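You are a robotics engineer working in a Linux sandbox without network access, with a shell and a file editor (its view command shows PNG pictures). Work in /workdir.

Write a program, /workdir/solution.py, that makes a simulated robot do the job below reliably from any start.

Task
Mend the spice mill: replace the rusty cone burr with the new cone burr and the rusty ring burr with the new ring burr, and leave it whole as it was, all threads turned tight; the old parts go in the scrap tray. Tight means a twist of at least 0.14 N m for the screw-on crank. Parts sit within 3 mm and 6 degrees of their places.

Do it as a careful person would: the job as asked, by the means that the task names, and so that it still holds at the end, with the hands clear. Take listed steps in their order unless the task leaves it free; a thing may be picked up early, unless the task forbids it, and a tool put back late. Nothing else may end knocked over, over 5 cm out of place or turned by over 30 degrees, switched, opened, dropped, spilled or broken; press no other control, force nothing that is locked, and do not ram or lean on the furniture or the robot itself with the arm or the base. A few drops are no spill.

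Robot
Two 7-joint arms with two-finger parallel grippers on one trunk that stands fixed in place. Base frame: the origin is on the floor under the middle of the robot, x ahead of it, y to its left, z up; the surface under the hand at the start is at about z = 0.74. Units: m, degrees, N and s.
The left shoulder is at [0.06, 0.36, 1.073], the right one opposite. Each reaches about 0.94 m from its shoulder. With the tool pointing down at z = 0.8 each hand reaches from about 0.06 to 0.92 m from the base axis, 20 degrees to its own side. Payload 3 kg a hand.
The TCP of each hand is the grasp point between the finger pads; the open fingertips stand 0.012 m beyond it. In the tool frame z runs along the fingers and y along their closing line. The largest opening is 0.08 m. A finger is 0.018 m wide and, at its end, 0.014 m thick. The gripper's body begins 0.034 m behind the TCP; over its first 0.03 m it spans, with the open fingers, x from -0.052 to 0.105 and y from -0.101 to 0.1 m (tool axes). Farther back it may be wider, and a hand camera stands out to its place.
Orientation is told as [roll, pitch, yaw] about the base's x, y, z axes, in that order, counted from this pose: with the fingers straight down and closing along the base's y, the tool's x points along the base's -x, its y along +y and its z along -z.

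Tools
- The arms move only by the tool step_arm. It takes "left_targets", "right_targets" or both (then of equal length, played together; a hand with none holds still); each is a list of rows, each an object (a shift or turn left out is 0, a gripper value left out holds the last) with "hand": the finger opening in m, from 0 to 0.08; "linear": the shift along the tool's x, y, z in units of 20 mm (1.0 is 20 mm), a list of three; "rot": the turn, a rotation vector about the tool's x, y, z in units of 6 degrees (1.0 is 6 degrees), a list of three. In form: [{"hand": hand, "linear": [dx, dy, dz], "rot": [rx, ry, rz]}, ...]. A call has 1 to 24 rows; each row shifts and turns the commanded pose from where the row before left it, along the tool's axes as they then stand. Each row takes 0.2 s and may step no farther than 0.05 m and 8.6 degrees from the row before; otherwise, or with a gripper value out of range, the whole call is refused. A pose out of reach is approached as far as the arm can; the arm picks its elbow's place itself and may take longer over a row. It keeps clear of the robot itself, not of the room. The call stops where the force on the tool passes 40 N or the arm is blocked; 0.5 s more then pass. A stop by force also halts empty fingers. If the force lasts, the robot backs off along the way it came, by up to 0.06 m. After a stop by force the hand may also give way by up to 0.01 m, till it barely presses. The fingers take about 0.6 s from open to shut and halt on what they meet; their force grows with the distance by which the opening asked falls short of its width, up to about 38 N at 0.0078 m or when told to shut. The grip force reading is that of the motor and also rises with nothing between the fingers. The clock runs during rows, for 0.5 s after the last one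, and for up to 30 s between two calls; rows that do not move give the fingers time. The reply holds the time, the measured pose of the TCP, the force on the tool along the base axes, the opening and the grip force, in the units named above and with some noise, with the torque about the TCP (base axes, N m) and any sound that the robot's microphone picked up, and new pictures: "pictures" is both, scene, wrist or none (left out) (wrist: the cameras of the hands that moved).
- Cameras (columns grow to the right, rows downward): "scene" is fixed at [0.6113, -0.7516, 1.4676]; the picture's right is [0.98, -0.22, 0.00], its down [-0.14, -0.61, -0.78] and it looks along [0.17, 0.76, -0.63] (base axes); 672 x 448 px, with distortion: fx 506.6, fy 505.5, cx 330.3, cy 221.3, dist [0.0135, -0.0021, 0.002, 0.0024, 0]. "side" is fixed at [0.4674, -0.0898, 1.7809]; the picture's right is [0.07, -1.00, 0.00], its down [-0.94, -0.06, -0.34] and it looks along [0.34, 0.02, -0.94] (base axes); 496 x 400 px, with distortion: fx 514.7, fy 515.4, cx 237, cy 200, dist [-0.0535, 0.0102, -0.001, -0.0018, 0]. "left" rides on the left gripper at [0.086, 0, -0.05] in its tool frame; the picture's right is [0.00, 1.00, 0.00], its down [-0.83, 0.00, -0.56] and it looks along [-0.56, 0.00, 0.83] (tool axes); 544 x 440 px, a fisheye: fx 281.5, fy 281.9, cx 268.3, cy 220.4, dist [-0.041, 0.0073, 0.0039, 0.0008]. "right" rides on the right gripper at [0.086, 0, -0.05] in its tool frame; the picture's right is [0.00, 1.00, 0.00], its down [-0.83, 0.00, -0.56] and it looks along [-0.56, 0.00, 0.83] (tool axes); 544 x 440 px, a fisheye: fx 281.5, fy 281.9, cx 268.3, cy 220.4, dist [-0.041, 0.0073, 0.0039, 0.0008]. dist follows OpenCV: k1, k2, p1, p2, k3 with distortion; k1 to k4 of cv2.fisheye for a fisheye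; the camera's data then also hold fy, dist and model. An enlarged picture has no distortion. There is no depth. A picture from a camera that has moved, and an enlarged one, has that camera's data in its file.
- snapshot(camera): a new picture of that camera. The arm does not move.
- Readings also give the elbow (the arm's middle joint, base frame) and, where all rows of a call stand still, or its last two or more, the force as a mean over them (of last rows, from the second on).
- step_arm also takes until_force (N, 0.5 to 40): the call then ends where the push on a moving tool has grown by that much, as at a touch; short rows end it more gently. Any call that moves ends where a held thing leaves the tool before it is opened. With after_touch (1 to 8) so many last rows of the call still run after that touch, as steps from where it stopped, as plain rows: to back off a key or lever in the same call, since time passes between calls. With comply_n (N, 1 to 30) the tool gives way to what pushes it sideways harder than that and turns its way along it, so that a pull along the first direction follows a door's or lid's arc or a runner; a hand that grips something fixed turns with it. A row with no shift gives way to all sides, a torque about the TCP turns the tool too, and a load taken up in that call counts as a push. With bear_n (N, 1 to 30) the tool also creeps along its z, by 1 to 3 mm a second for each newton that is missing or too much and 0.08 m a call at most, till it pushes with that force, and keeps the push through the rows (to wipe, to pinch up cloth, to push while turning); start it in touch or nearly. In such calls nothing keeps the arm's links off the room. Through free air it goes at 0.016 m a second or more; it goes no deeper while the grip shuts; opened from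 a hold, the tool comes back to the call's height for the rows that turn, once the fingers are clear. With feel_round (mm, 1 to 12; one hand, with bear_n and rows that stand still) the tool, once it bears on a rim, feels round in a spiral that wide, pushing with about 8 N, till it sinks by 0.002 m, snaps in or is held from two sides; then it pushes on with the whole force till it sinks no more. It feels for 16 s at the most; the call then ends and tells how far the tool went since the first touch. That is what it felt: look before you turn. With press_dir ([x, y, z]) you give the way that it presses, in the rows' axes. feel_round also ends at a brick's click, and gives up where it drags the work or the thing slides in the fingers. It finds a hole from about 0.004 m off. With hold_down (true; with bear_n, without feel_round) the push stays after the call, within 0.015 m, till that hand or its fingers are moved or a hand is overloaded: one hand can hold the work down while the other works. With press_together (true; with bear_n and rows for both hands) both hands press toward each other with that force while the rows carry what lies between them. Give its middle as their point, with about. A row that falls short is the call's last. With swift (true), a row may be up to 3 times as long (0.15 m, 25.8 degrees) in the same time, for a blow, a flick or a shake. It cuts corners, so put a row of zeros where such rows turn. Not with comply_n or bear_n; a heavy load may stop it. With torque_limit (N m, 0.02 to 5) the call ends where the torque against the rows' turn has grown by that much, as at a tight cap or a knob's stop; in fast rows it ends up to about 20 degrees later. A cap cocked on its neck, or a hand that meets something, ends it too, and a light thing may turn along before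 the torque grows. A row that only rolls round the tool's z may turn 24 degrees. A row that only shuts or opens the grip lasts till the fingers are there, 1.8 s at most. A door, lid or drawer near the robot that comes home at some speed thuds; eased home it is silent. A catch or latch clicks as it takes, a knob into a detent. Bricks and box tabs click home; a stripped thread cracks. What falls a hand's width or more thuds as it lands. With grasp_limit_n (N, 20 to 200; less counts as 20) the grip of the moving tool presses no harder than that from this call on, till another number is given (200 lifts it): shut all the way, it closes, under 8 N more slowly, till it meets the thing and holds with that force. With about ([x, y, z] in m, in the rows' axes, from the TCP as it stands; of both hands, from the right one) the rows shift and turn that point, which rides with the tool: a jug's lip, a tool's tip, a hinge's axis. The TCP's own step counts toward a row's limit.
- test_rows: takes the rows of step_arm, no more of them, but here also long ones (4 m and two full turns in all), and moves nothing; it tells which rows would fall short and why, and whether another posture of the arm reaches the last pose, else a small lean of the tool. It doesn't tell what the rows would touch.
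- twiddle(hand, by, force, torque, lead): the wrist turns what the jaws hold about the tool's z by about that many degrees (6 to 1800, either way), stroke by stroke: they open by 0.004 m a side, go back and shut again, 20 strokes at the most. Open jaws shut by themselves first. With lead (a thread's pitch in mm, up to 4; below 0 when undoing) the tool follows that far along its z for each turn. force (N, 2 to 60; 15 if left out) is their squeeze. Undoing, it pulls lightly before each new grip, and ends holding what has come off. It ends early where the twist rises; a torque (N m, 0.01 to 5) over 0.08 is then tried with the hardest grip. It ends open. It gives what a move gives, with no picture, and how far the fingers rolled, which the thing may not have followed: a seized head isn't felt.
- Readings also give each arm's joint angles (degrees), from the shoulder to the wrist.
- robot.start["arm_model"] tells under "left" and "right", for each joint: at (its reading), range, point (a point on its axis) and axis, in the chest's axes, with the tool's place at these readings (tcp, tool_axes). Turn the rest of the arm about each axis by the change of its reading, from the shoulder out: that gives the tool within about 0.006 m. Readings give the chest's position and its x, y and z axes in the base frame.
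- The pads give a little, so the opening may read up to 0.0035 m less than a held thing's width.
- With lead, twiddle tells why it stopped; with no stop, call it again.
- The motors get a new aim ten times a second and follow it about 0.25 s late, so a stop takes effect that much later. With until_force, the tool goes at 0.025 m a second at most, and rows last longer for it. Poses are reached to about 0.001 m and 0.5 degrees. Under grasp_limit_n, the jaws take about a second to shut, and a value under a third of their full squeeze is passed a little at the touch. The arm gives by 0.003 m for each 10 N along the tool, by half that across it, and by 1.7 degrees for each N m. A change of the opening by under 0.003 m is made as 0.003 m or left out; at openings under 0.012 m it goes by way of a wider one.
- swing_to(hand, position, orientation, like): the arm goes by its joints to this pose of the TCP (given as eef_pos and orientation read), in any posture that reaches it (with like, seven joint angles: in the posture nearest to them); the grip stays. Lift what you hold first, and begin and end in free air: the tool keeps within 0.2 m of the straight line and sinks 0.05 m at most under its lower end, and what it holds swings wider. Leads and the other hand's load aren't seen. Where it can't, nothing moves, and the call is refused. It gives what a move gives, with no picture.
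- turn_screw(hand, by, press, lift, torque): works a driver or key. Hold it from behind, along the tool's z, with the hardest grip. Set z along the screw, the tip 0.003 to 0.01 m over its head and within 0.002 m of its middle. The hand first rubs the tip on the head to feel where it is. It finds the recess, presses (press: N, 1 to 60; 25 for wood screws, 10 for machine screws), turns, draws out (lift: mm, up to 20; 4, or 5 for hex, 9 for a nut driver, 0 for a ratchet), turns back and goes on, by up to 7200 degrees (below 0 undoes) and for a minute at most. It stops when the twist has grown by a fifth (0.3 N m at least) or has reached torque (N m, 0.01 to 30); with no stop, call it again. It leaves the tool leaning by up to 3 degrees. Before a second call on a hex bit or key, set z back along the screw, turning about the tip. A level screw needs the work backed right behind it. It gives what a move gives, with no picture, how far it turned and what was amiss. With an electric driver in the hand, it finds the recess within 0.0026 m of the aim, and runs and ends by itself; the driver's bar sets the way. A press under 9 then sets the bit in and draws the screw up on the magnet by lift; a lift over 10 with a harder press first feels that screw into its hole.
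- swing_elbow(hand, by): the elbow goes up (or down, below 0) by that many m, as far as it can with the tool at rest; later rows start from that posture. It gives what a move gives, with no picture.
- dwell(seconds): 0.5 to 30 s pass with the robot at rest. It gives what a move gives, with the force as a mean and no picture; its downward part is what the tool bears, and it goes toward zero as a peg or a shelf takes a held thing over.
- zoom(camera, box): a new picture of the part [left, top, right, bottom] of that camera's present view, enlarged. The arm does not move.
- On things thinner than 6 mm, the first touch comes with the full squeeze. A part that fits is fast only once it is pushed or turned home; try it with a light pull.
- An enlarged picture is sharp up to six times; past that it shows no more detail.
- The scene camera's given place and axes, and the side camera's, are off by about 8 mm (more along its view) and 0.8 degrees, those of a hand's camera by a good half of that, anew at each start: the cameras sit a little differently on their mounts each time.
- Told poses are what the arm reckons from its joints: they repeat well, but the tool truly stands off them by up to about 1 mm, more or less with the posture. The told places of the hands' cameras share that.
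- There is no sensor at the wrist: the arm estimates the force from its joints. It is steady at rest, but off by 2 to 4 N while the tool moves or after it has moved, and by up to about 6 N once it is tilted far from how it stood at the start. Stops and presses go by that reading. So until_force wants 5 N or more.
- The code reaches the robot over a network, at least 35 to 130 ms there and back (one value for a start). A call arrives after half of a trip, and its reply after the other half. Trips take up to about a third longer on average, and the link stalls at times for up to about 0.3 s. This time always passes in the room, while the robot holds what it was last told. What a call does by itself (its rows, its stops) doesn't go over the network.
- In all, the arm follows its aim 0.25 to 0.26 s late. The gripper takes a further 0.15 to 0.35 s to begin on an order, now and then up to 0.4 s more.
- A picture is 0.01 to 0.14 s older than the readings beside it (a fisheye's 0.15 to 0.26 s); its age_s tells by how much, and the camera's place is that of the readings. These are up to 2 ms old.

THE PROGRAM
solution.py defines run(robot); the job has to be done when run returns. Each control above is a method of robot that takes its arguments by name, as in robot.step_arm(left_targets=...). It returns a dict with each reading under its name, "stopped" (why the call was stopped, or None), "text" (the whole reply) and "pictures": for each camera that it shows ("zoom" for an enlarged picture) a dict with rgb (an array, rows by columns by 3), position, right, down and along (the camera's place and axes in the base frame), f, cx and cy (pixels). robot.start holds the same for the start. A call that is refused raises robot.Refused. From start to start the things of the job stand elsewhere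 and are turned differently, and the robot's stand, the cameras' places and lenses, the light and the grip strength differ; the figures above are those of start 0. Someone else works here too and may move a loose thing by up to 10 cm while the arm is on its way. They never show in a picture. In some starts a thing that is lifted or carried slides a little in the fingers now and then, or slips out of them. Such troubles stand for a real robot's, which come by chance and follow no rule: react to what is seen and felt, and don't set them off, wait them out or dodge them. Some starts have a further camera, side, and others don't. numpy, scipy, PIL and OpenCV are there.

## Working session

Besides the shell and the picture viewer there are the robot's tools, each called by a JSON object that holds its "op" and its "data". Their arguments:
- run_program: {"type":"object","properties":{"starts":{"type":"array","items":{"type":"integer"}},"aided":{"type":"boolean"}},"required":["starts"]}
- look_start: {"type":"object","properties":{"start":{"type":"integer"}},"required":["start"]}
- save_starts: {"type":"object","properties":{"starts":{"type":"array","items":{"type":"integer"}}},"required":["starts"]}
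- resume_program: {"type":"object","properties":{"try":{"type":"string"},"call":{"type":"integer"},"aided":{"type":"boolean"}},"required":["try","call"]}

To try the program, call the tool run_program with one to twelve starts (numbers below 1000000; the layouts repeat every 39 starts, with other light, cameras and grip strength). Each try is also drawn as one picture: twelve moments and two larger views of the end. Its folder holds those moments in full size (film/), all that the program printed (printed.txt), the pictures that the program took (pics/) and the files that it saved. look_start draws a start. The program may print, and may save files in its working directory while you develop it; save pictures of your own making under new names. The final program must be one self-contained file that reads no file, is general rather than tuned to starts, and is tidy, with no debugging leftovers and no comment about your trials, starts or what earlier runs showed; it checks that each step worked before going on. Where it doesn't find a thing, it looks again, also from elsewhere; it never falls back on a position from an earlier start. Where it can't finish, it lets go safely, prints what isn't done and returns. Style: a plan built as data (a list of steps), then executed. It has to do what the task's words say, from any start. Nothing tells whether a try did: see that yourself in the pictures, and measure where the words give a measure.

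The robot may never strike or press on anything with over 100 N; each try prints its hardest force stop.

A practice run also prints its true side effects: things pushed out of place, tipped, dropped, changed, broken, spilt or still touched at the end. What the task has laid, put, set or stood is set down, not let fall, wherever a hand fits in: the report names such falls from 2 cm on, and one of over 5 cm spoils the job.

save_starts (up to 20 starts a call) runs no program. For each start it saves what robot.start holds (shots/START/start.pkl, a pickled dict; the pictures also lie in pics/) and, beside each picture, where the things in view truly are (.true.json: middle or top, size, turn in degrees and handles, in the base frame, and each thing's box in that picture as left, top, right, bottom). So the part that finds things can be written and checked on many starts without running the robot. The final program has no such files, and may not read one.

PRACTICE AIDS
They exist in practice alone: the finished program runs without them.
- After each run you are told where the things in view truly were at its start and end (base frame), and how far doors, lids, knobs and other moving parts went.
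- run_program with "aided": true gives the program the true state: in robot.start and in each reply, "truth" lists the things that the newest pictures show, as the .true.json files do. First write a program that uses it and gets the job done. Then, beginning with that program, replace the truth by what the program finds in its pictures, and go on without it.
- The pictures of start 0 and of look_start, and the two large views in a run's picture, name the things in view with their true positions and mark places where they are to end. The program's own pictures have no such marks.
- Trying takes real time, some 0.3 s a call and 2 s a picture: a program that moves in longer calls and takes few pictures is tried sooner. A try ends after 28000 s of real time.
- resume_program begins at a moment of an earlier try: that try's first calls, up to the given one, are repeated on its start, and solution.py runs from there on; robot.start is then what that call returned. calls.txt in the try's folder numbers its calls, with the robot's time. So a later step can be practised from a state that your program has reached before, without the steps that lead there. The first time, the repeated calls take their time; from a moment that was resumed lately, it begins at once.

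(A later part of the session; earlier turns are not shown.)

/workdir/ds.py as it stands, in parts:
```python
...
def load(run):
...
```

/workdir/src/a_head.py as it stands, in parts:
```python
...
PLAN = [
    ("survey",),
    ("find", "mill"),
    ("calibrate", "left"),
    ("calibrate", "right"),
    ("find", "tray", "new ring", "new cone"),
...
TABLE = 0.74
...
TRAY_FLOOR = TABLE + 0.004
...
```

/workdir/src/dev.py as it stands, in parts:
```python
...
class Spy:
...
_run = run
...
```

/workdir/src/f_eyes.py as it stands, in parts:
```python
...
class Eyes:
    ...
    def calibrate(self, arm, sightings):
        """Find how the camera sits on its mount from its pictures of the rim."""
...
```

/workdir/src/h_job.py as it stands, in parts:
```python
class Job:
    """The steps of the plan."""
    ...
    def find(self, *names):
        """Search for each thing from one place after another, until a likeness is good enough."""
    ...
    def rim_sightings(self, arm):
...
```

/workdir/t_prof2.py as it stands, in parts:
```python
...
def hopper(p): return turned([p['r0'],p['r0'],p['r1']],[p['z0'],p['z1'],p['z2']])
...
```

```bash
cd /workdir && cat src/x_catch.py | head -12; sed -n '322,329p' runs/045_start29/calls.txt; grep "calibrate" runs/047_start29/log.txt; cat > src/dev_resume.py <<'EOF'
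import pickle
PLAN[:] = [("survey",), ("setup",), ("move", "rusty cone", "tray"), ("withdraw",)]
def setup(self):
    T = self.things; hopper = T['hopper']
    for name, where, place in (('mill', 'table', [0.619, -0.169, TABLE]), ('new cone', 'table', [0.787, -0.155, TABLE]), ('new ring', 'table', [0.695, -0.356, TABLE]),
                               ('crank', 'table', [0.563, -0.55, TABLE]), ('rusty ring', 'tray', [0.736, 0.232, TRAY_FLOOR]), ('hopper', 'table', [0.485, 0.07, TABLE])):
        T[name].where, T[name].place, T[name].seen = where, np.array(place), True
    T['rusty cone'].where, T['rusty cone'].place, T['rusty cone'].seen = 'table', np.array([0.69, 0.25, TABLE]), False
    self.find('hopper'); hopper.astray = False
    arm = self.arms[1]; mill = self.mill.place; hopper.seat = TABLE
    self.eyes.calibrate(arm, self.rim_sightings(arm)); self.mill.place = mill; self.mill.yaw = 2
    self.arms[0].mount[0] = 1e-6
Job.setup = setup
def run(robot):
    spy = Spy(robot); first = pickle.load(open('/workdir/shots/29/start.pkl', 'rb'))
    now = robot.step_arm(left_targets=[{}], right_targets=[{}], pictures='wrist')
    spy.start = {**first, **now, 'pictures': {**first['pictures'], **now['pictures']}}
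    _run(spy)
EOF
./mk dev_resume.py
```

```text
MODE = '@@'
def run(robot):
    import pickle
    class R:
        start = pickle.load(open('/workdir/shots/46/start.pkl', 'rb'))
        Refused = robot.Refused
        def __getattr__(s, n): return getattr(robot, n)
    job = Job(R()); arm = job.arms[0]; arm.pose[3] = 212; arm.read(robot.start)
    crank = job.things['crank']; crank.place = np.array([0.7337, -0.0654, HUB + PITCH * TURNS]); crank.seat = crank.place[2]; crank.wound = 0
    def tr():
        r = robot.zoom(camera='right', box=[150, 100, 400, 350]); d = {t['name'][:6]: t for t in r['truth']}
322 464.7 s step_arm
323 467.0 s step_arm
324 468.0 s step_arm
325 469.6 s step_arm
326 470.9 s step_arm
327 471.1 s test_rows
328 476.1 s step_arm
329 476.2 s snapshot
[32 #22] calibrate left 5 [-4.263  2.341  2.621] 0.72
[77 #50] calibrate left 6 [-4.527  2.363  2.519] 0.72
[106 #68] calibrate right 6 [-4.754  4.608 -7.416] 0.67
1421 ../solution.py
```

{"op": "save_starts", "data": {"starts": [29]}}

```text
shots/29: start.pkl, pics/000_scene.true.json, pics/000_right.true.json, pics/000_left.true.json, pics/000_side.true.json
```

```bash
cd /workdir; ls; wc -l solution.py; ls src
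```

```text
__pycache__
ba1.pkl
ba1.py
build.sh
devlib.py
drops.py
ds.py
e1.py
e2.py
e3.py
e4.py
e5.py
e6.py
e7.py
e8.py
ed.py
ev.sh
final_v1.py
final_v2.py
kin0.py
lg.sh
m1.png
m2.png
m_186.png
m_203.png
map1.py
mk
mkfinal.py
mont.py
mounts.pkl
old
pics
pk.py
rel.py
runs
shots
shw.py
solution.py
src
src_aided_bak
src_v1_bak
src_v2_bak
src_v3_bak
src_v4_bak
src_v5_bak
src_v6_bak
start0
stub.py
t_42.py
t_78.py
t_88.py
t_90.py
t_96.py
t_cal.py
t_cand.py
t_cover.py
t_far.py
t_fp.py
t_full.py
t_hand.py
t_hand2.py
t_hop.py
t_leaf.py
t_lie.py
t_look.py
t_map.py
t_mill.py
t_ov.py
t_park.py
t_perch.py
t_perch2.py
t_perch3.py
t_plan.py
t_prof.py
t_prof2.py
t_prop.py
t_red.py
t_scan.py
t_shots.py
t_sight.py
t_sus.py
t_sus2.py
t_true.py
t_up.py
t_yaw.py
t_yaw2.py
true.pkl
vis0.py
vt.py
x_catch.py
1421 solution.py
a_head.py
b_arm.py
c_view.py
d_shapes.py
d_things.py
dev.py
dev_aided.py
dev_drop.py
dev_lab.py
dev_lab2.py
dev_lab3.py
dev_lab4.py
dev_lab5.py
dev_resume.py
e_room.py
f_eyes.py
g_plan.py
h_job.py
x_catch.py
x_tight.py
x_undo.py
```

{"op": "resume_program", "data": {"try": "045_start29", "call": 328}}

```text
start 29: the program ran to its end; ended at 491 s after 13 calls; force stops 0; side effects: cm cone worn was dropped, not set down; picture: runs/050_start29/film.png
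truly, at the start (base frame, m): spice mill middle [0.616, -0.169, 0.824], turned -88.0 degrees; new cone burr middle [0.787, -0.155, 0.761], turned 88.0 degrees; new ring burr middle [0.695, -0.356, 0.752], turned 51.0 degrees; hopper middle [0.619, -0.169, 0.865], turned -88.0 degrees; screw-on crank middle [0.649, -0.168, 0.915], turned -88.0 degrees; rusty cone burr middle [0.619, -0.169, 0.849], turned -88.0 degrees; rusty ring burr middle [0.619, -0.169, 0.84], turned -88.0 degrees; scrap top [0.725, 0.22, 0.744], turned -90.0 degrees; scrap tray middle [0.725, 0.22, 0.752], turned -90.0 degrees
truly, at the end (base frame, m): spice mill middle [0.616, -0.169, 0.824], turned -88.0 degrees; new cone burr middle [0.787, -0.155, 0.761], turned 88.0 degrees; new ring burr middle [0.695, -0.356, 0.752], turned 51.0 degrees; hopper middle [0.486, 0.07, 0.771], turned 180.0 degrees; screw-on crank middle [0.564, -0.554, 0.759], turned -165.0 degrees; rusty cone burr middle [0.703, 0.252, 0.766], turned -97.0 degrees; rusty ring burr middle [0.736, 0.232, 0.756], turned -67.0 degrees; scrap top [0.751, 0.208, 0.744], turned -96.0 degrees
Stopped: too many indices for array: array is 0-dimensional, but 1 were indexed. Not done:
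('setup',)
('move', 'rusty cone', 'tray')
('withdraw',)
```

```bash
cd /workdir; cat src/dev_resume.py; cat runs/050_start29/printed.txt | head -30; ls runs/050_start29; cat runs/050_start29/log.txt | head -50; cat runs/050_start29/calls.txt | tail -20
```

```text
import pickle
PLAN[:] = [("survey",), ("setup",), ("move", "rusty cone", "tray"), ("withdraw",)]
def setup(self):
    T = self.things; hopper = T['hopper']
    for name, where, place in (('mill', 'table', [0.619, -0.169, TABLE]), ('new cone', 'table', [0.787, -0.155, TABLE]), ('new ring', 'table', [0.695, -0.356, TABLE]),
                               ('crank', 'table', [0.563, -0.55, TABLE]), ('rusty ring', 'tray', [0.736, 0.232, TRAY_FLOOR]), ('hopper', 'table', [0.485, 0.07, TABLE])):
        T[name].where, T[name].place, T[name].seen = where, np.array(place), True
    T['rusty cone'].where, T['rusty cone'].place, T['rusty cone'].seen = 'table', np.array([0.69, 0.25, TABLE]), False
    self.find('hopper'); hopper.astray = False
    arm = self.arms[1]; mill = self.mill.place; hopper.seat = TABLE
    self.eyes.calibrate(arm, self.rim_sightings(arm)); self.mill.place = mill; self.mill.yaw = 2
    self.arms[0].mount[0] = 1e-6
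Job.setup = setup
def run(robot):
    spy = Spy(robot); first = pickle.load(open('/workdir/shots/29/start.pkl', 'rb'))
    now = robot.step_arm(left_targets=[{}], right_targets=[{}], pictures='wrist')
    spy.start = {**first, **now, 'pictures': {**first['pictures'], **now['pictures']}}
    _run(spy)
Stopped: too many indices for array: array is 0-dimensional, but 1 were indexed. Not done:
('setup',)
('move', 'rusty cone', 'tray')
('withdraw',)
calls.txt
film
film.png
log.txt
pics
printed.txt
solution.py
[484 #6] STOPPED Traceback (most recent call last):
  File "solution.py", line 1360, in run
    getattr(job, action)(*arguments)
    ~~~~~~~~~~~~~~~~~~~~^^^^^^^^^^^^
  File "solution.py", line 1412, in setup
    self.find('hopper'); hopper.astray = False
    ~~~~~~~~~^^^^^^^^^^
  File "solution.py", line 1070, in find
    found += self.eyes.search(arm, thing)
             ~~~~~~~~~~~~~~~~^^^^^^^^^^^^
  File "solution.py", line 837, in search
    for place, reach, where, rests in self.spots(arm, thing):
                                      ~~~~~~~~~~^^^^^^^^^^^^
  File "solution.py", line 829, in spots
    (at_height(self.things["tray"].place, TRAY_FLOOR), 0.07, "table", thing.rests)]
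     ~~~~~~~~~^^^^^^^^^^^^^^^^^^^^^^^^^^^^^^^^^^^^^^^
  File "solution.py", line 110, in at_height
    pose[..., 2] = z
    ~~~~^^^^^^^^
IndexError: too many indices for array: array is 0-dimensional, but 1 were indexed

322 464.7 s step_arm
323 467.0 s step_arm
324 468.0 s step_arm
325 469.6 s step_arm
326 470.9 s step_arm
327 471.1 s test_rows
328 476.1 s step_arm
329 476.9 s step_arm
330 478.6 s step_arm
331 480.9 s step_arm
332 481.0 s snapshot
333 481.1 s snapshot
334 481.4 s test_rows
335 483.8 s step_arm
336 483.9 s snapshot
337 485.7 s step_arm
338 487.3 s step_arm
339 488.6 s step_arm
340 489.8 s step_arm
341 491.2 s swing_to
```

```bash
cd /workdir; python3 mkfinal.py; cp solution.py final_v3.py; sed -n 1,520p solution.py
```

```text
1352 lines
"""Mend the spice mill: take it apart, swap both burrs, and build it up again.

Everything is found with the hand cameras, which are first calibrated on the hopper's rim.
A hand pose is [x, y, z, yaw, tilt] of the middle of the pads; a positive tilt raises the camera.
Lengths are in metres and angles in degrees.
"""
from collections import namedtuple
from contextlib import suppress

import cv2
import numpy as np
from scipy.optimize import least_squares
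from scipy.spatial.transform import Rotation

PLAN = [
    ("survey",),
    ("find", "mill"),
    ("calibrate", "left"),
    ("calibrate", "right"),
    ("find", "tray", "new ring", "new cone"),
    ("move", "crank", "table"),
    ("move", "hopper", "table"),
    ("move", "rusty ring", "tray"),
    ("move", "rusty cone", "tray"),
    ("move", "new cone", "mill"),
    ("move", "new ring", "mill"),
    ("move", "hopper", "mill"),
    ("move", "crank", "mill"),
    ("withdraw",),
]

TABLE = 0.74
TRAVEL = TABLE + 0.26       # height at which a hand and its load clear everything
PLATE = TABLE + 0.088       # top plate of the mill
SHAFT = TABLE + 0.168       # tip of the shaft
SPOKES = TABLE + 0.15       # top of the hopper's rim and spokes
HUB = TABLE + 0.156         # top of the hopper's hub, where the tight crank sits
TRAY_FLOOR = TABLE + 0.004
RIM_HEIGHT = 0.0545         # of the hopper's rim over its foot
KNOB = 0.063                # from the crank's hub to its knob
PITCH, TURNS = 0.00125, 6   # of the crank's thread
TWIST = 0.45                # most that the crank is twisted with, in N m; the fingers slip at about as much
STROKE = 270                # a whole number of the flutes in the crank's hub
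LEAN = 45                   # tilt that keeps the palm off the shaft while a burr is held
TOUCH = 7                   # force that counts as a touch, in N
MARGIN = 0.002              # least gap between the things and the balls that generously cover the hand
PAD = 0.003                 # from the TCP to the middle of the pads
FINGERTIPS = 0.0135         # height of the pads at which the fingertips just clear a surface
GRAZING = 0.1               # sine of the angle under which a face counts as seen edge-on
SEEN = 0.3                  # share of an outline that has to show where a thing is expected
FOUND = 0.42                # the same, where it is searched for
SURE = 0.6                  # the same, to look no further
TOLL = 0.1                  # taken off the share where a part is supposed to be propped up
LOOKOUTS = [("right", [0.45, -0.32, TABLE + 0.42, 0, -8]), ("left", [0.45, 0.22, TABLE + 0.42, 0, -8]),
            ("right", [0.62, -0.2, TABLE + 0.36, 30, 25]), ("left", [0.62, 0.1, TABLE + 0.36, -30, 25]),
            ("right", [0.55, -0.3, TABLE + 0.3, 90, 0]), ("left", [0.55, 0.2, TABLE + 0.3, -90, 0]),
            ("right", [0.48, -0.42, TABLE + 0.34, 0, 35]), ("left", [0.48, 0.32, TABLE + 0.34, 0, 35]),
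            ("right", [0.72, -0.3, TABLE + 0.3, 110, 10]), ("left", [0.72, 0.22, TABLE + 0.3, -110, 10]),
            ("right", [0.5, -0.06, TABLE + 0.34, 20, 35])]
# turn from the arm's heading, tilt, height of the hand, shift to its side
CALIBRATION_VIEWS = [(0, 0, TRAVEL + 0.12, 0), (0, 0, TRAVEL, 0.05), (80, 0, TRAVEL, -0.04),
                     (160, 0, TRAVEL + 0.02, 0), (170, LEAN, TRAVEL, 0.04), (100, LEAN, TRAVEL + 0.04, -0.03)]
UP = np.array([0.0, 0.0, 1.0])


class Trouble(Exception):
    """A step did not work as planned."""


class Hopeless(Exception):
    """Trying again would not help."""


class Blocked(Trouble):
    """There is no way to take a part."""


class Moved(Trouble):
    """A thing was seen, but not quite where it was expected."""


def wrap(angle, period=360):
    return (angle + period / 2) % period - period / 2


def rotation(yaw, tilt=0.0):
    """Rotation matrices for a tilt about y followed by a turn about z."""
    angles = np.stack(np.broadcast_arrays(yaw, tilt), -1)
    matrices = Rotation.from_euler("ZY", angles.reshape(-1, 2), degrees=True).as_matrix()
    return matrices.reshape(angles.shape[:-1] + (3, 3))


def attitude(poses):
    """Rotation matrices for poses [x, y, z, yaw, lean, spin, tip about x, tip about y] of things."""
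    tips = Rotation.from_rotvec(poses[..., 6:] @ np.eye(2, 3), degrees=True)
    return (tips * Rotation.from_euler("ZYZ", poses[..., 3:6], degrees=True)).as_matrix()


def tool_axes(pose):
    return rotation(pose[..., 3], pose[..., 4]) * [-1, 1, -1]


def apart(one, other):
    """Distance on the table between points or poses."""
    return np.linalg.norm(np.asarray(one)[..., :2] - np.asarray(other)[..., :2], axis=-1)


def at_height(pose, z):
    pose = np.array(pose, float)
    pose[..., 2] = z
    return pose


def grid(*axes):
    return np.stack(np.meshgrid(*axes, indexing="ij"), -1).reshape(-1, len(axes))


def between(start, end, step=0.04, turn=8.0):
    """Evenly spaced poses that lead from start (left out) to end."""
    change = end - start
    count = max(np.linalg.norm(change[..., :3], axis=-1).max() / step,
                np.linalg.norm(change[..., 3:], axis=-1).max() / turn, 1)
    return list(np.linspace(start, end, int(np.ceil(count)) + 1)[1:])


class Arm:
    """Readings, kinematics and motions of one arm."""

    def __init__(self, robot, hand):
        self.robot, self.hand = robot, hand
        self.side = 1 if hand == "left" else -1
        self.model = {key: np.array(value) for key, value in robot.start["arm_model"][hand].items()}
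        self.chest = np.array(robot.start["chest position"])
        self.shoulder = self.chest + self.model["point"][0]
        self.mount = np.zeros(6)
        self.pose, self.load = np.zeros(5), None
        self.read(robot.start)
        self.first_view, self.first_pose = View(self, robot.start["pictures"][hand]), (self.pose[:3], self.axes)
        self.home = np.array([0.44, 0.4 * self.side, TRAVEL + 0.1, 0, 0])
        joints = self.joints[None]
        for pose in between(self.pose, self.home, 0.01):
            joints = self.follow(joints, pose[None])[0]
        self.home_joints = joints[0]

    def read(self, reply):
        value = lambda name: np.array(reply[f"{self.hand}_{name}"], float)
        turned = Rotation.from_euler("xyz", value("orientation"), degrees=True)
        yaw, tilt, _ = turned.as_euler("ZYX", degrees=True)
        self.axes = turned.as_matrix() * [-1, 1, -1]
        self.pose = np.array([*value("eef_pos") + PAD * self.axes[:, 2],
                              self.pose[3] + wrap(yaw - self.pose[3]), tilt])
        self.joints = value("joint angles")
        self.width = float(value("gripper_width"))

    def chain(self, joints):
        """Pad position, tool axes, and each joint's point and axis, for many postures at once."""
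        model = self.model
        turn, shift = np.tile(np.eye(3), (len(joints), 1, 1)), self.chest
        points, axes = [], []
        for angle, point, axis in zip(np.radians(joints - model["at"]).T, model["point"], model["axis"]):
            points.append(shift + turn @ point)
            axes.append(turn @ axis)
            turn = turn @ Rotation.from_rotvec(np.outer(angle, axis)).as_matrix()
            shift = points[-1] - turn @ point
        tool = turn @ model["tool_axes"].T
        return shift + turn @ model["tcp"] + PAD * tool[..., 2], tool, np.stack(points, 1), np.stack(axes, 1)

    def follow(self, joints, poses):
        """Postures for poses near those of the given ones, and the degrees that their joints have to spare."""
        low, high = self.model["range"].T.copy()
        low[3] = 30     # the elbow is stretched here
        wanted = tool_axes(poses)
        damping = np.diag([1e-4, 1e-4, 2e-3, 1e-4, 1e-4, 1e-4, 1e-4])
        for _ in range(3):
            place, tool, points, axes = self.chain(joints)
            turn = Rotation.from_matrix(wanted @ tool.swapaxes(1, 2)).as_rotvec()
            error = np.hstack([poses[:, :3] - place, 0.3 * turn])
            slopes = np.concatenate([np.cross(axes, place[:, None] - points), 0.3 * axes], 2)
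            pull = slopes @ error[..., None]
            pull[:, 2, 0] -= 2e-4 * np.radians(joints[:, 2])
            change = np.linalg.solve(slopes @ slopes.swapaxes(1, 2) + damping, pull)[..., 0]
            joints = np.clip(joints + np.degrees(change).clip(-15, 15), low, high)
        spare = np.minimum(joints - low, high - joints).min(1)
        return joints, np.where(np.linalg.norm(error, axis=1) < 0.004, spare, -1.0)

    def rows(self, poses):
        """The rows that lead from the present pose through the given ones."""
        rows, place, axes = [], self.pose[:3] - PAD * self.axes[:, 2], self.axes
        for pose in poses:
            next_axes = tool_axes(pose)
            next_place = pose[:3] - PAD * next_axes[:, 2]
            turn = Rotation.from_matrix(axes.T @ next_axes).as_rotvec(degrees=True)
            rows.append({"linear": (axes.T @ (next_place - place) / 0.02).tolist(), "rot": (turn / 6).tolist()})
            place, axes = next_place, next_axes
        return rows

    def play(self, rows, yaw=None, **options):
        """Play rows that end at the given yaw; gives the reason for a stop, or None."""
        before = self.pose[3], self.joints[6]
        reply = self.robot.step_arm(**{f"{self.hand}_targets": rows}, **options)
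        self.read(reply)
        if yaw is None or reply["stopped"]:
            yaw = before[0] + self.side * (self.joints[6] - before[1])
        self.pose[3] = yaw + wrap(self.pose[3] - yaw)
        return reply["stopped"]

    def through(self, *ends):
        """Move through free air along straight lines, and come to rest."""
        poses = [self.pose]
        for end in ends:
            poses += between(poses[-1], end, *((0.025, 6) if self.load else (0.04, 7.5)))
        poses = poses[1:] + poses[-1:] * 2
        rows = self.rows(poses)
        for first in range(0, len(rows), 24):
            stop = self.play(rows[first:first + 24], poses[first:first + 24][-1][3])
            if stop:
                raise Trouble(f"the {self.hand} arm was stopped: {stop}")

    def settle(self, pose):
        """Move to a pose nearby and correct what is left over."""
        for _ in range(3):
            self.through(pose)
            if np.linalg.norm(self.pose[:3] - pose[:3]) < 0.0005:
                return
        if np.linalg.norm(self.pose[:3] - pose[:3]) > 0.003:
            raise Trouble(f"the {self.hand} hand does not reach its place")

    def travel(self, pose):
        """Rise, then cross the table to a pose that is high enough."""
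        self.through(at_height(self.pose, max(self.pose[2], TRAVEL)), pose)

    def go_home(self):
        """Rise, draw back until there is a way to swing into the resting posture, and swing."""
        for _ in range(6):
            if np.abs(self.joints - self.home_joints).max() < 10:
                return
            self.rise()
            self.play(self.rows(between(self.pose, self.pose + (self.home - self.pose) * [0.3, 0.3, 0.7, 0.3, 0.3])))
            with suppress(self.robot.Refused):
                reply = self.robot.swing_to(hand=self.hand, position=(self.home[:3] + PAD * UP).tolist(),
                                            orientation=[0, 0, 0], like=self.home_joints.tolist())
                self.pose[3] = 0
                self.read(reply)
                if not reply["stopped"]:
                    return
        if apart(self.pose, self.home) > 0.1:
            raise Trouble(f"the {self.hand} arm cannot get out of the way")

    def probe(self, pose, step=0.005, force=TOUCH):
        """Move slowly to a pose; tells whether a touch ended it early."""
        while np.linalg.norm(pose[:3] - self.pose[:3]) > 0.0015:
            poses = between(self.pose, pose, step)
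            if self.play(self.rows(poses[:24]), until_force=force):
                self.rest()
                return True
            if len(poses) <= 24:
                break
        return False

    def rise(self):
        self.through(at_height(self.pose, max(self.pose[2], TRAVEL)))

    def feel(self):
        """Bear down and feel round for the hole that the held part belongs in."""
        self.play([{}] * 3, bear_n=8, feel_round=5, press_dir=(self.axes.T @ -UP).tolist())

    def rest(self):
        self.play([{}] * 2)

    def grip(self, width):
        for _ in range(3):
            if not self.play([{"hand": width}, {}, {}]):
                return

    def let_go(self):
        self.load = None
        self.grip(min(self.width + 0.018, 0.08))

    def roll(self, angle, lead=0.0, per_row=24, **options):
        """Turn the upright hand, anticlockwise from above, rising by lead with each turn."""
        count = int(np.ceil(abs(angle) / per_row))
        row = {"rot": [0, 0, -angle / count / 6], "linear": [0, 0, -lead * angle / 360 / count / 0.02]}
        return self.play([row] * count, self.pose[3] + angle, **options)

    def roll_room(self):
        """How far the upright hand can still turn clockwise and anticlockwise."""
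        return np.abs(np.sort(self.side * (self.model["range"][6] - self.joints[6]))).tolist()

    def snapshot(self):
        return View(self, self.robot.snapshot(camera=self.hand)["pictures"][self.hand])

    def pixels(self, pose, points):
        """Where points would lie in the camera's picture with the hand at a pose."""
        place, axes = self.first_pose
        return self.first_view.project(place + (points - pose[:3]) @ tool_axes(pose) @ axes.T)

    def shows(self, pose, point, margin=0.2):
        return self.first_view.within(self.pixels(pose, point), margin)

    def look(self, point, radius):
        """An enlarged picture of the ball of that radius round a point."""
        pixels = self.pixels(self.pose, point + radius * np.vstack([np.eye(3), -np.eye(3), grid(*[[-0.57, 0.57]] * 3)]))
        size = self.first_view.size
        low = np.clip(pixels.min(0), 20, size - 60)
        box = [int(edge) for edge in (*low, *np.clip(pixels.max(0), low + 40, size - 20))]
        return View(self, self.robot.zoom(camera=self.hand, box=box)["pictures"]["zoom"])


class View:
    """One picture of a hand camera, with its geometry."""

    def __init__(self, arm, picture):
        self.arm, self.rgb = arm, np.asarray(picture["rgb"])
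        self.told_place = np.array(picture["position"], float)
        told = np.column_stack([picture["right"], picture["down"], picture["along"]])
        self.told_axes = Rotation.from_matrix(told).as_matrix()
        self.focal = np.float32([picture["f"], picture.get("fy", picture["f"])])
        self.centre = np.float32([picture["cx"], picture["cy"]])
        self.fisheye = list(picture["dist"]) if picture.get("model") == "fisheye" else None
        self.size = np.array(self.rgb.shape[1::-1])
        self.colour = np.log(cv2.GaussianBlur(self.rgb.astype(np.float32), (0, 0), 1) + 4)
        self.edges = self.find_edges()

    def find_edges(self):
        """Thin edges as vectors at twice the angle of their normals, of length one where they are clear."""
        shade = np.sqrt(self.rgb.astype(np.float32) / 255 + 0.02)
        shade = cv2.GaussianBlur(shade, (0, 0), 0.7 if self.fisheye else 1.3)
        across, down = (cv2.Sobel(shade, cv2.CV_32F, *order) / 8 for order in ((1, 0), (0, 1)))
        doubled = ((across + 1j * down) ** 2).sum(-1)
        slope = np.sqrt(doubled) * 1e4
        thin = cv2.Canny(np.int16(slope.real), np.int16(slope.imag), 20, 40, L2gradient=True) > 0
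        edges = thin * doubled / (np.abs(doubled) + 0.008 ** 2)
        return np.dstack([edges.real, edges.imag]).astype(np.float32)

    def frame(self):
        """Place and axes of the camera, corrected for how it sits on its mount."""
        shift, turn = self.arm.mount[:3], self.arm.mount[3:]
        return self.told_place + self.told_axes @ shift, self.told_axes @ Rotation.from_rotvec(turn).as_matrix()

    def project(self, points):
        place, axes = self.frame()
        return self.pixels((points - place) @ axes)

    def pixels(self, local):
        """Pixels of points that are given in the camera's axes."""
        if self.fisheye is None:
            return local[..., :2] / np.maximum(local[..., 2:], 1e-3) * self.focal + self.centre
        across = np.hypot(local[..., :1], local[..., 1:2]) + 1e-9
        angle = np.arctan2(across, local[..., 2:])
        angle = angle * np.polyval([*self.fisheye[::-1], 1], angle ** 2)
        return local[..., :2] / across * angle * self.focal + self.centre

    def within(self, pixels, margin):
        """Whether pixels are that share of the picture away from its sides and the palm."""
        column, row = np.moveaxis(pixels / self.size, -1, 0)
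        return (np.abs(column - 0.5) < 0.5 - margin) & (0.7 * margin < row) & (row < 0.8 - margin)

    def sample(self, image, pixels):
        """Values of an image at pixels (an array of at least three dimensions); zero outside."""
        flat = pixels.reshape(-1, *pixels.shape[-2:]).astype(np.float32)
        values = cv2.remap(image, flat, None, cv2.INTER_LINEAR)
        return values.reshape(pixels.shape[:-1] + image.shape[2:])

    def trace(self, outline, poses):
        """Pixels of an outline at each pose, and the stretch in the picture that each of them stands for."""
        axes = np.float32(attitude(poses))
        place, view_axes = self.frame()
        camera = np.float32((place - poses[:, None, :3]) @ axes)
        points, tangents, *normals = (outline[:, first:first + 3] for first in (0, 3, 6, 9))
        facing = np.maximum(*(camera[:, 0] @ normal.T - (points * normal).sum(1) for normal in normals))
        facing = facing > GRAZING * np.linalg.norm(camera, axis=-1)
        points, tangents = (np.tile(vectors, (len(poses), 1, 1)) for vectors in (points, tangents))
        flanks = outline[:, 12] != 0
        girth, flare = outline[flanks, 12:].T
        x, y, z = np.moveaxis(camera - outline[flanks, :3], -1, 0)
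        cosine = flare * z / (np.hypot(x, y) + 1e-9)
        bearing = np.arctan2(y, x) + np.sign(girth) * np.arccos(cosine.clip(-1, 1))
        radial = np.dstack([np.cos(bearing), np.sin(bearing)])
        points[:, flanks, :2] += np.abs(girth)[:, None] * radial
        tangents[:, flanks, :2] += (flare * outline[flanks, 5])[:, None] * radial
        facing[:, flanks] = np.abs(cosine) < 1
        turn = axes.swapaxes(1, 2) @ np.float32(view_axes)
        pixels, ahead = (self.pixels((spots - camera) @ turn) for spots in (points, points + 0.1 * tangents))
        return pixels, (ahead - pixels) * facing[..., None]

    def match(self, outline, poses, slack):
        """For each pose, the share of the outline that has an edge along it within the slack.

        It is the geometric mean over two directions at right angles, so one straight edge counts for nothing."""
        distance = np.linalg.norm(poses[:, :3].mean(0) + outline[:, :3].mean(0) - self.frame()[0])
        blur = max(slack * self.focal[0] / distance, 1.0)
        field = cv2.GaussianBlur(self.edges, (0, 0), blur) * float(blur * np.sqrt(2 * np.pi))
        field /= np.maximum(np.linalg.norm(field, axis=-1, keepdims=True), 1)
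        shares = []
        for some in np.array_split(poses, len(poses) // 500 + 1):
            pixels, stretch = self.trace(np.float32(outline), some)
            stretch, edges = (pairs.view(np.complex64)[..., 0] for pairs in (stretch, self.sample(field, pixels)))
            length = np.abs(stretch) + 1e-9
            doubled = stretch ** 2 / length
            support = -(doubled * edges.conj()).real / length
            met, whole = ((weight * length).sum(1).clip(0) ** 2 - np.abs((weight * doubled).sum(1)) ** 2
                          for weight in (support, 1))
            shares.append(np.sqrt(met.clip(0) / whole.clip(1)))
        return np.concatenate(shares)

    def fit(self, outline, pose, spans, step, moves=np.eye(8), doubt=0.0):
        """The pose near a given one that matches best, and its share.

        It is sought within spans along the moves; a metre's departure costs doubt of the share."""
        degrees = np.degrees(1 / np.linalg.norm(outline[:, :3], axis=1).max())
        spans, units = np.pad(spans, (0, 8 - len(spans))), np.repeat([1, degrees], [3, 5])
        moves, counts = (moves * units[:, None])[spans > 0], np.round(spans / units / step)[spans > 0]

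        def rate(offsets):
            shares = self.match(outline, pose + offsets @ moves, max(0.6 * step, 0.0003))
            return shares - doubt * np.linalg.norm(offsets, axis=1)

        offsets = step * grid(*[np.arange(-count, count + 1) for count in counts])
        shares, peaks = rate(offsets), []
        while len(peaks) < 6 and shares.max() > -1:
            peaks.append(offsets[shares.argmax()])
            shares[np.abs(offsets - peaks[-1]).max(1) < 1.5 * step] = -1
        totals = np.zeros(len(peaks))
        while step > 0.0001:
            step *= 0.6
            offsets = np.array(peaks)[:, None] + step * grid(*[[0, -1, 1]] * len(moves))
            shares = rate(np.vstack(offsets)).reshape(len(peaks), -1)
            peaks = offsets[np.arange(len(peaks)), shares.argmax(1)]
            totals += shares.max(1)
        return pose + peaks[totals.argmax()] @ moves, shares[totals.argmax()].max()

    def redness(self, points):
        """How much redder than green the picture is at the points, as a rule."""
        red, green, _ = self.sample(self.colour, self.project(points)[None])[0].T
        return np.median(red - green)


def edge(places, tangents, *normals):
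    """Outline points [place, tangent, normal, other normal, girth, flare], seen from where either normal faces."""
    units = [normal / np.linalg.norm(normal, axis=-1, keepdims=True) for normal in (normals[0], normals[-1])]
    return np.pad(np.hstack(np.broadcast_arrays(places, tangents, *units)), ((0, 0), (0, 2)))


def line(start, end, *normals):
    start, end = np.array(start, float), np.array(end, float)
    count = int(np.clip(np.linalg.norm(end - start) / 0.004, 2, 14))
    places = start + np.outer((np.arange(count) + 0.5) / count, end - start)
    return edge(places, (end - start) / count, *normals or [UP])


def circle(radius, z, *normals, x=0.0):
    """A round edge; the normals of its faces are given as (outward, upward)."""
    count = int(np.clip(radius * 1400, 12, 40))
    radial = rotation(np.arange(count) * 360 / count)[..., 0]
    tangents = np.cross(UP, radial) * 2 * np.pi * radius / count
    return edge(radial * radius + [x, 0, z], tangents, *(radial * out + UP * up for out, up in normals or [(0, 1)]))


def rectangle(x, y, z, outward=0.0, upward=1.0):
    corners = np.array([[x, y, z], [-x, y, z], [-x, -y, z], [x, -y, z], [x, y, z]])
    normals = np.array([[0, 1, 0], [-1, 0, 0], [0, -1, 0], [1, 0, 0]]) * outward + UP * upward
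    return np.vstack([line(*side) for side in zip(corners, corners[1:], normals)])


def turned(radii, heights, x=0.0):
    """A turned body: the edges of its ends, and points of its axis that their girth sets out to its flanks."""
    flares = np.diff(radii) / np.diff(heights)
    axis = np.vstack([line([x, 0, low], [x, 0, high]) for low, high in zip(heights, heights[1:])])
    axis[:, 12:] = np.c_[np.interp(axis[:, 2], heights, radii), flares[np.searchsorted(heights, axis[:, 2]) - 1]]
    ends = [circle(radii[end], heights[end], (1, -flares[end]), (0, up), x=x) for end, up in ((0, -1), (-1, 1))]
    return np.vstack([axis, axis * np.r_[np.ones(12), -1, 1], *ends])


def raised(outline, z):
    return outline + np.eye(14)[2] * z


RIM = np.vstack([circle(0.0499, RIM_HEIGHT), circle(0.0473, RIM_HEIGHT)])
COLLAR = np.vstack([circle(0.025, 0.094), circle(0.029, 0.0935), circle(0.004, 0.1672)])


# height of the pads along the part; opening; yaws from the part's and tilts of the hand;
# whether tilting the hand up (1) or down (-1) rights the part; how good a way it is; how far above the axis it is
Grip = namedtuple("Grip", "height opening turns tilts righting worth lift", defaults=[0.0])
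# a way to rest: height of the foot, tilt of the axis along the yaw, turn about the axis; how far the tilt may vary
Rest = namedtuple("Rest", "rise lean spin outline grips play", defaults=[0])
ANY_TURN, ANY_TILT = np.arange(0, 360, 10), [0, -22, 25, 45]


class Thing:
    """Something on the table; place is the middle of its foot."""

    def __init__(self, name, where, rounds, details=(), fallen=(), other_turns=ANY_TURN, **measures):
        self.name, self.where, self.seen, self.loose = name, where, where == "mill", bool(fallen)
        self.doubts, self.tried = [], []    # places and grasps that were tried since it was last taken up
        self.margin, self.goal = MARGIN, where
        self.place, self.yaw, self.rounds = None, 0.0, np.vstack(rounds)
        self.slant = np.zeros(4)            # lean, spin and tips beyond those of its rest, if it is propped up
        self.astray = False                 # whether it was lost and has not been taken up since
        self.hangs = []                     # ways in which it can hang askew on the shaft
        self.__dict__.update(measures)
        grips = [Grip(self.hold, self.opening, self.turns, [self.tilt], 0, 0.25),
                 Grip(self.hold, self.opening, other_turns, [0, -22, 22], 0, 0.15),
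                 Grip(self.hold, self.width + 0.009, other_turns, [0], 0, 0.02)] if self.loose else []
        self.rest = Rest(0, 0, 0, np.vstack([*rounds, *details]), grips)
        self.rests = [self.rest, *fallen]

    def size(self):
        return np.hypot(self.radius, self.height / 2)

    def fallen(self):
        return self.rest.lean != 0 or self.slant.any()

    def held_by(self, arm):
        return abs(arm.width - self.width) < 0.003 or (self.fallen() and 0.008 < arm.width < 0.062)

    def pose(self):
        return np.r_[self.place, self.yaw, self.slant + [self.rest.lean, self.rest.spin, 0, 0]]

    def point(self, height):
```

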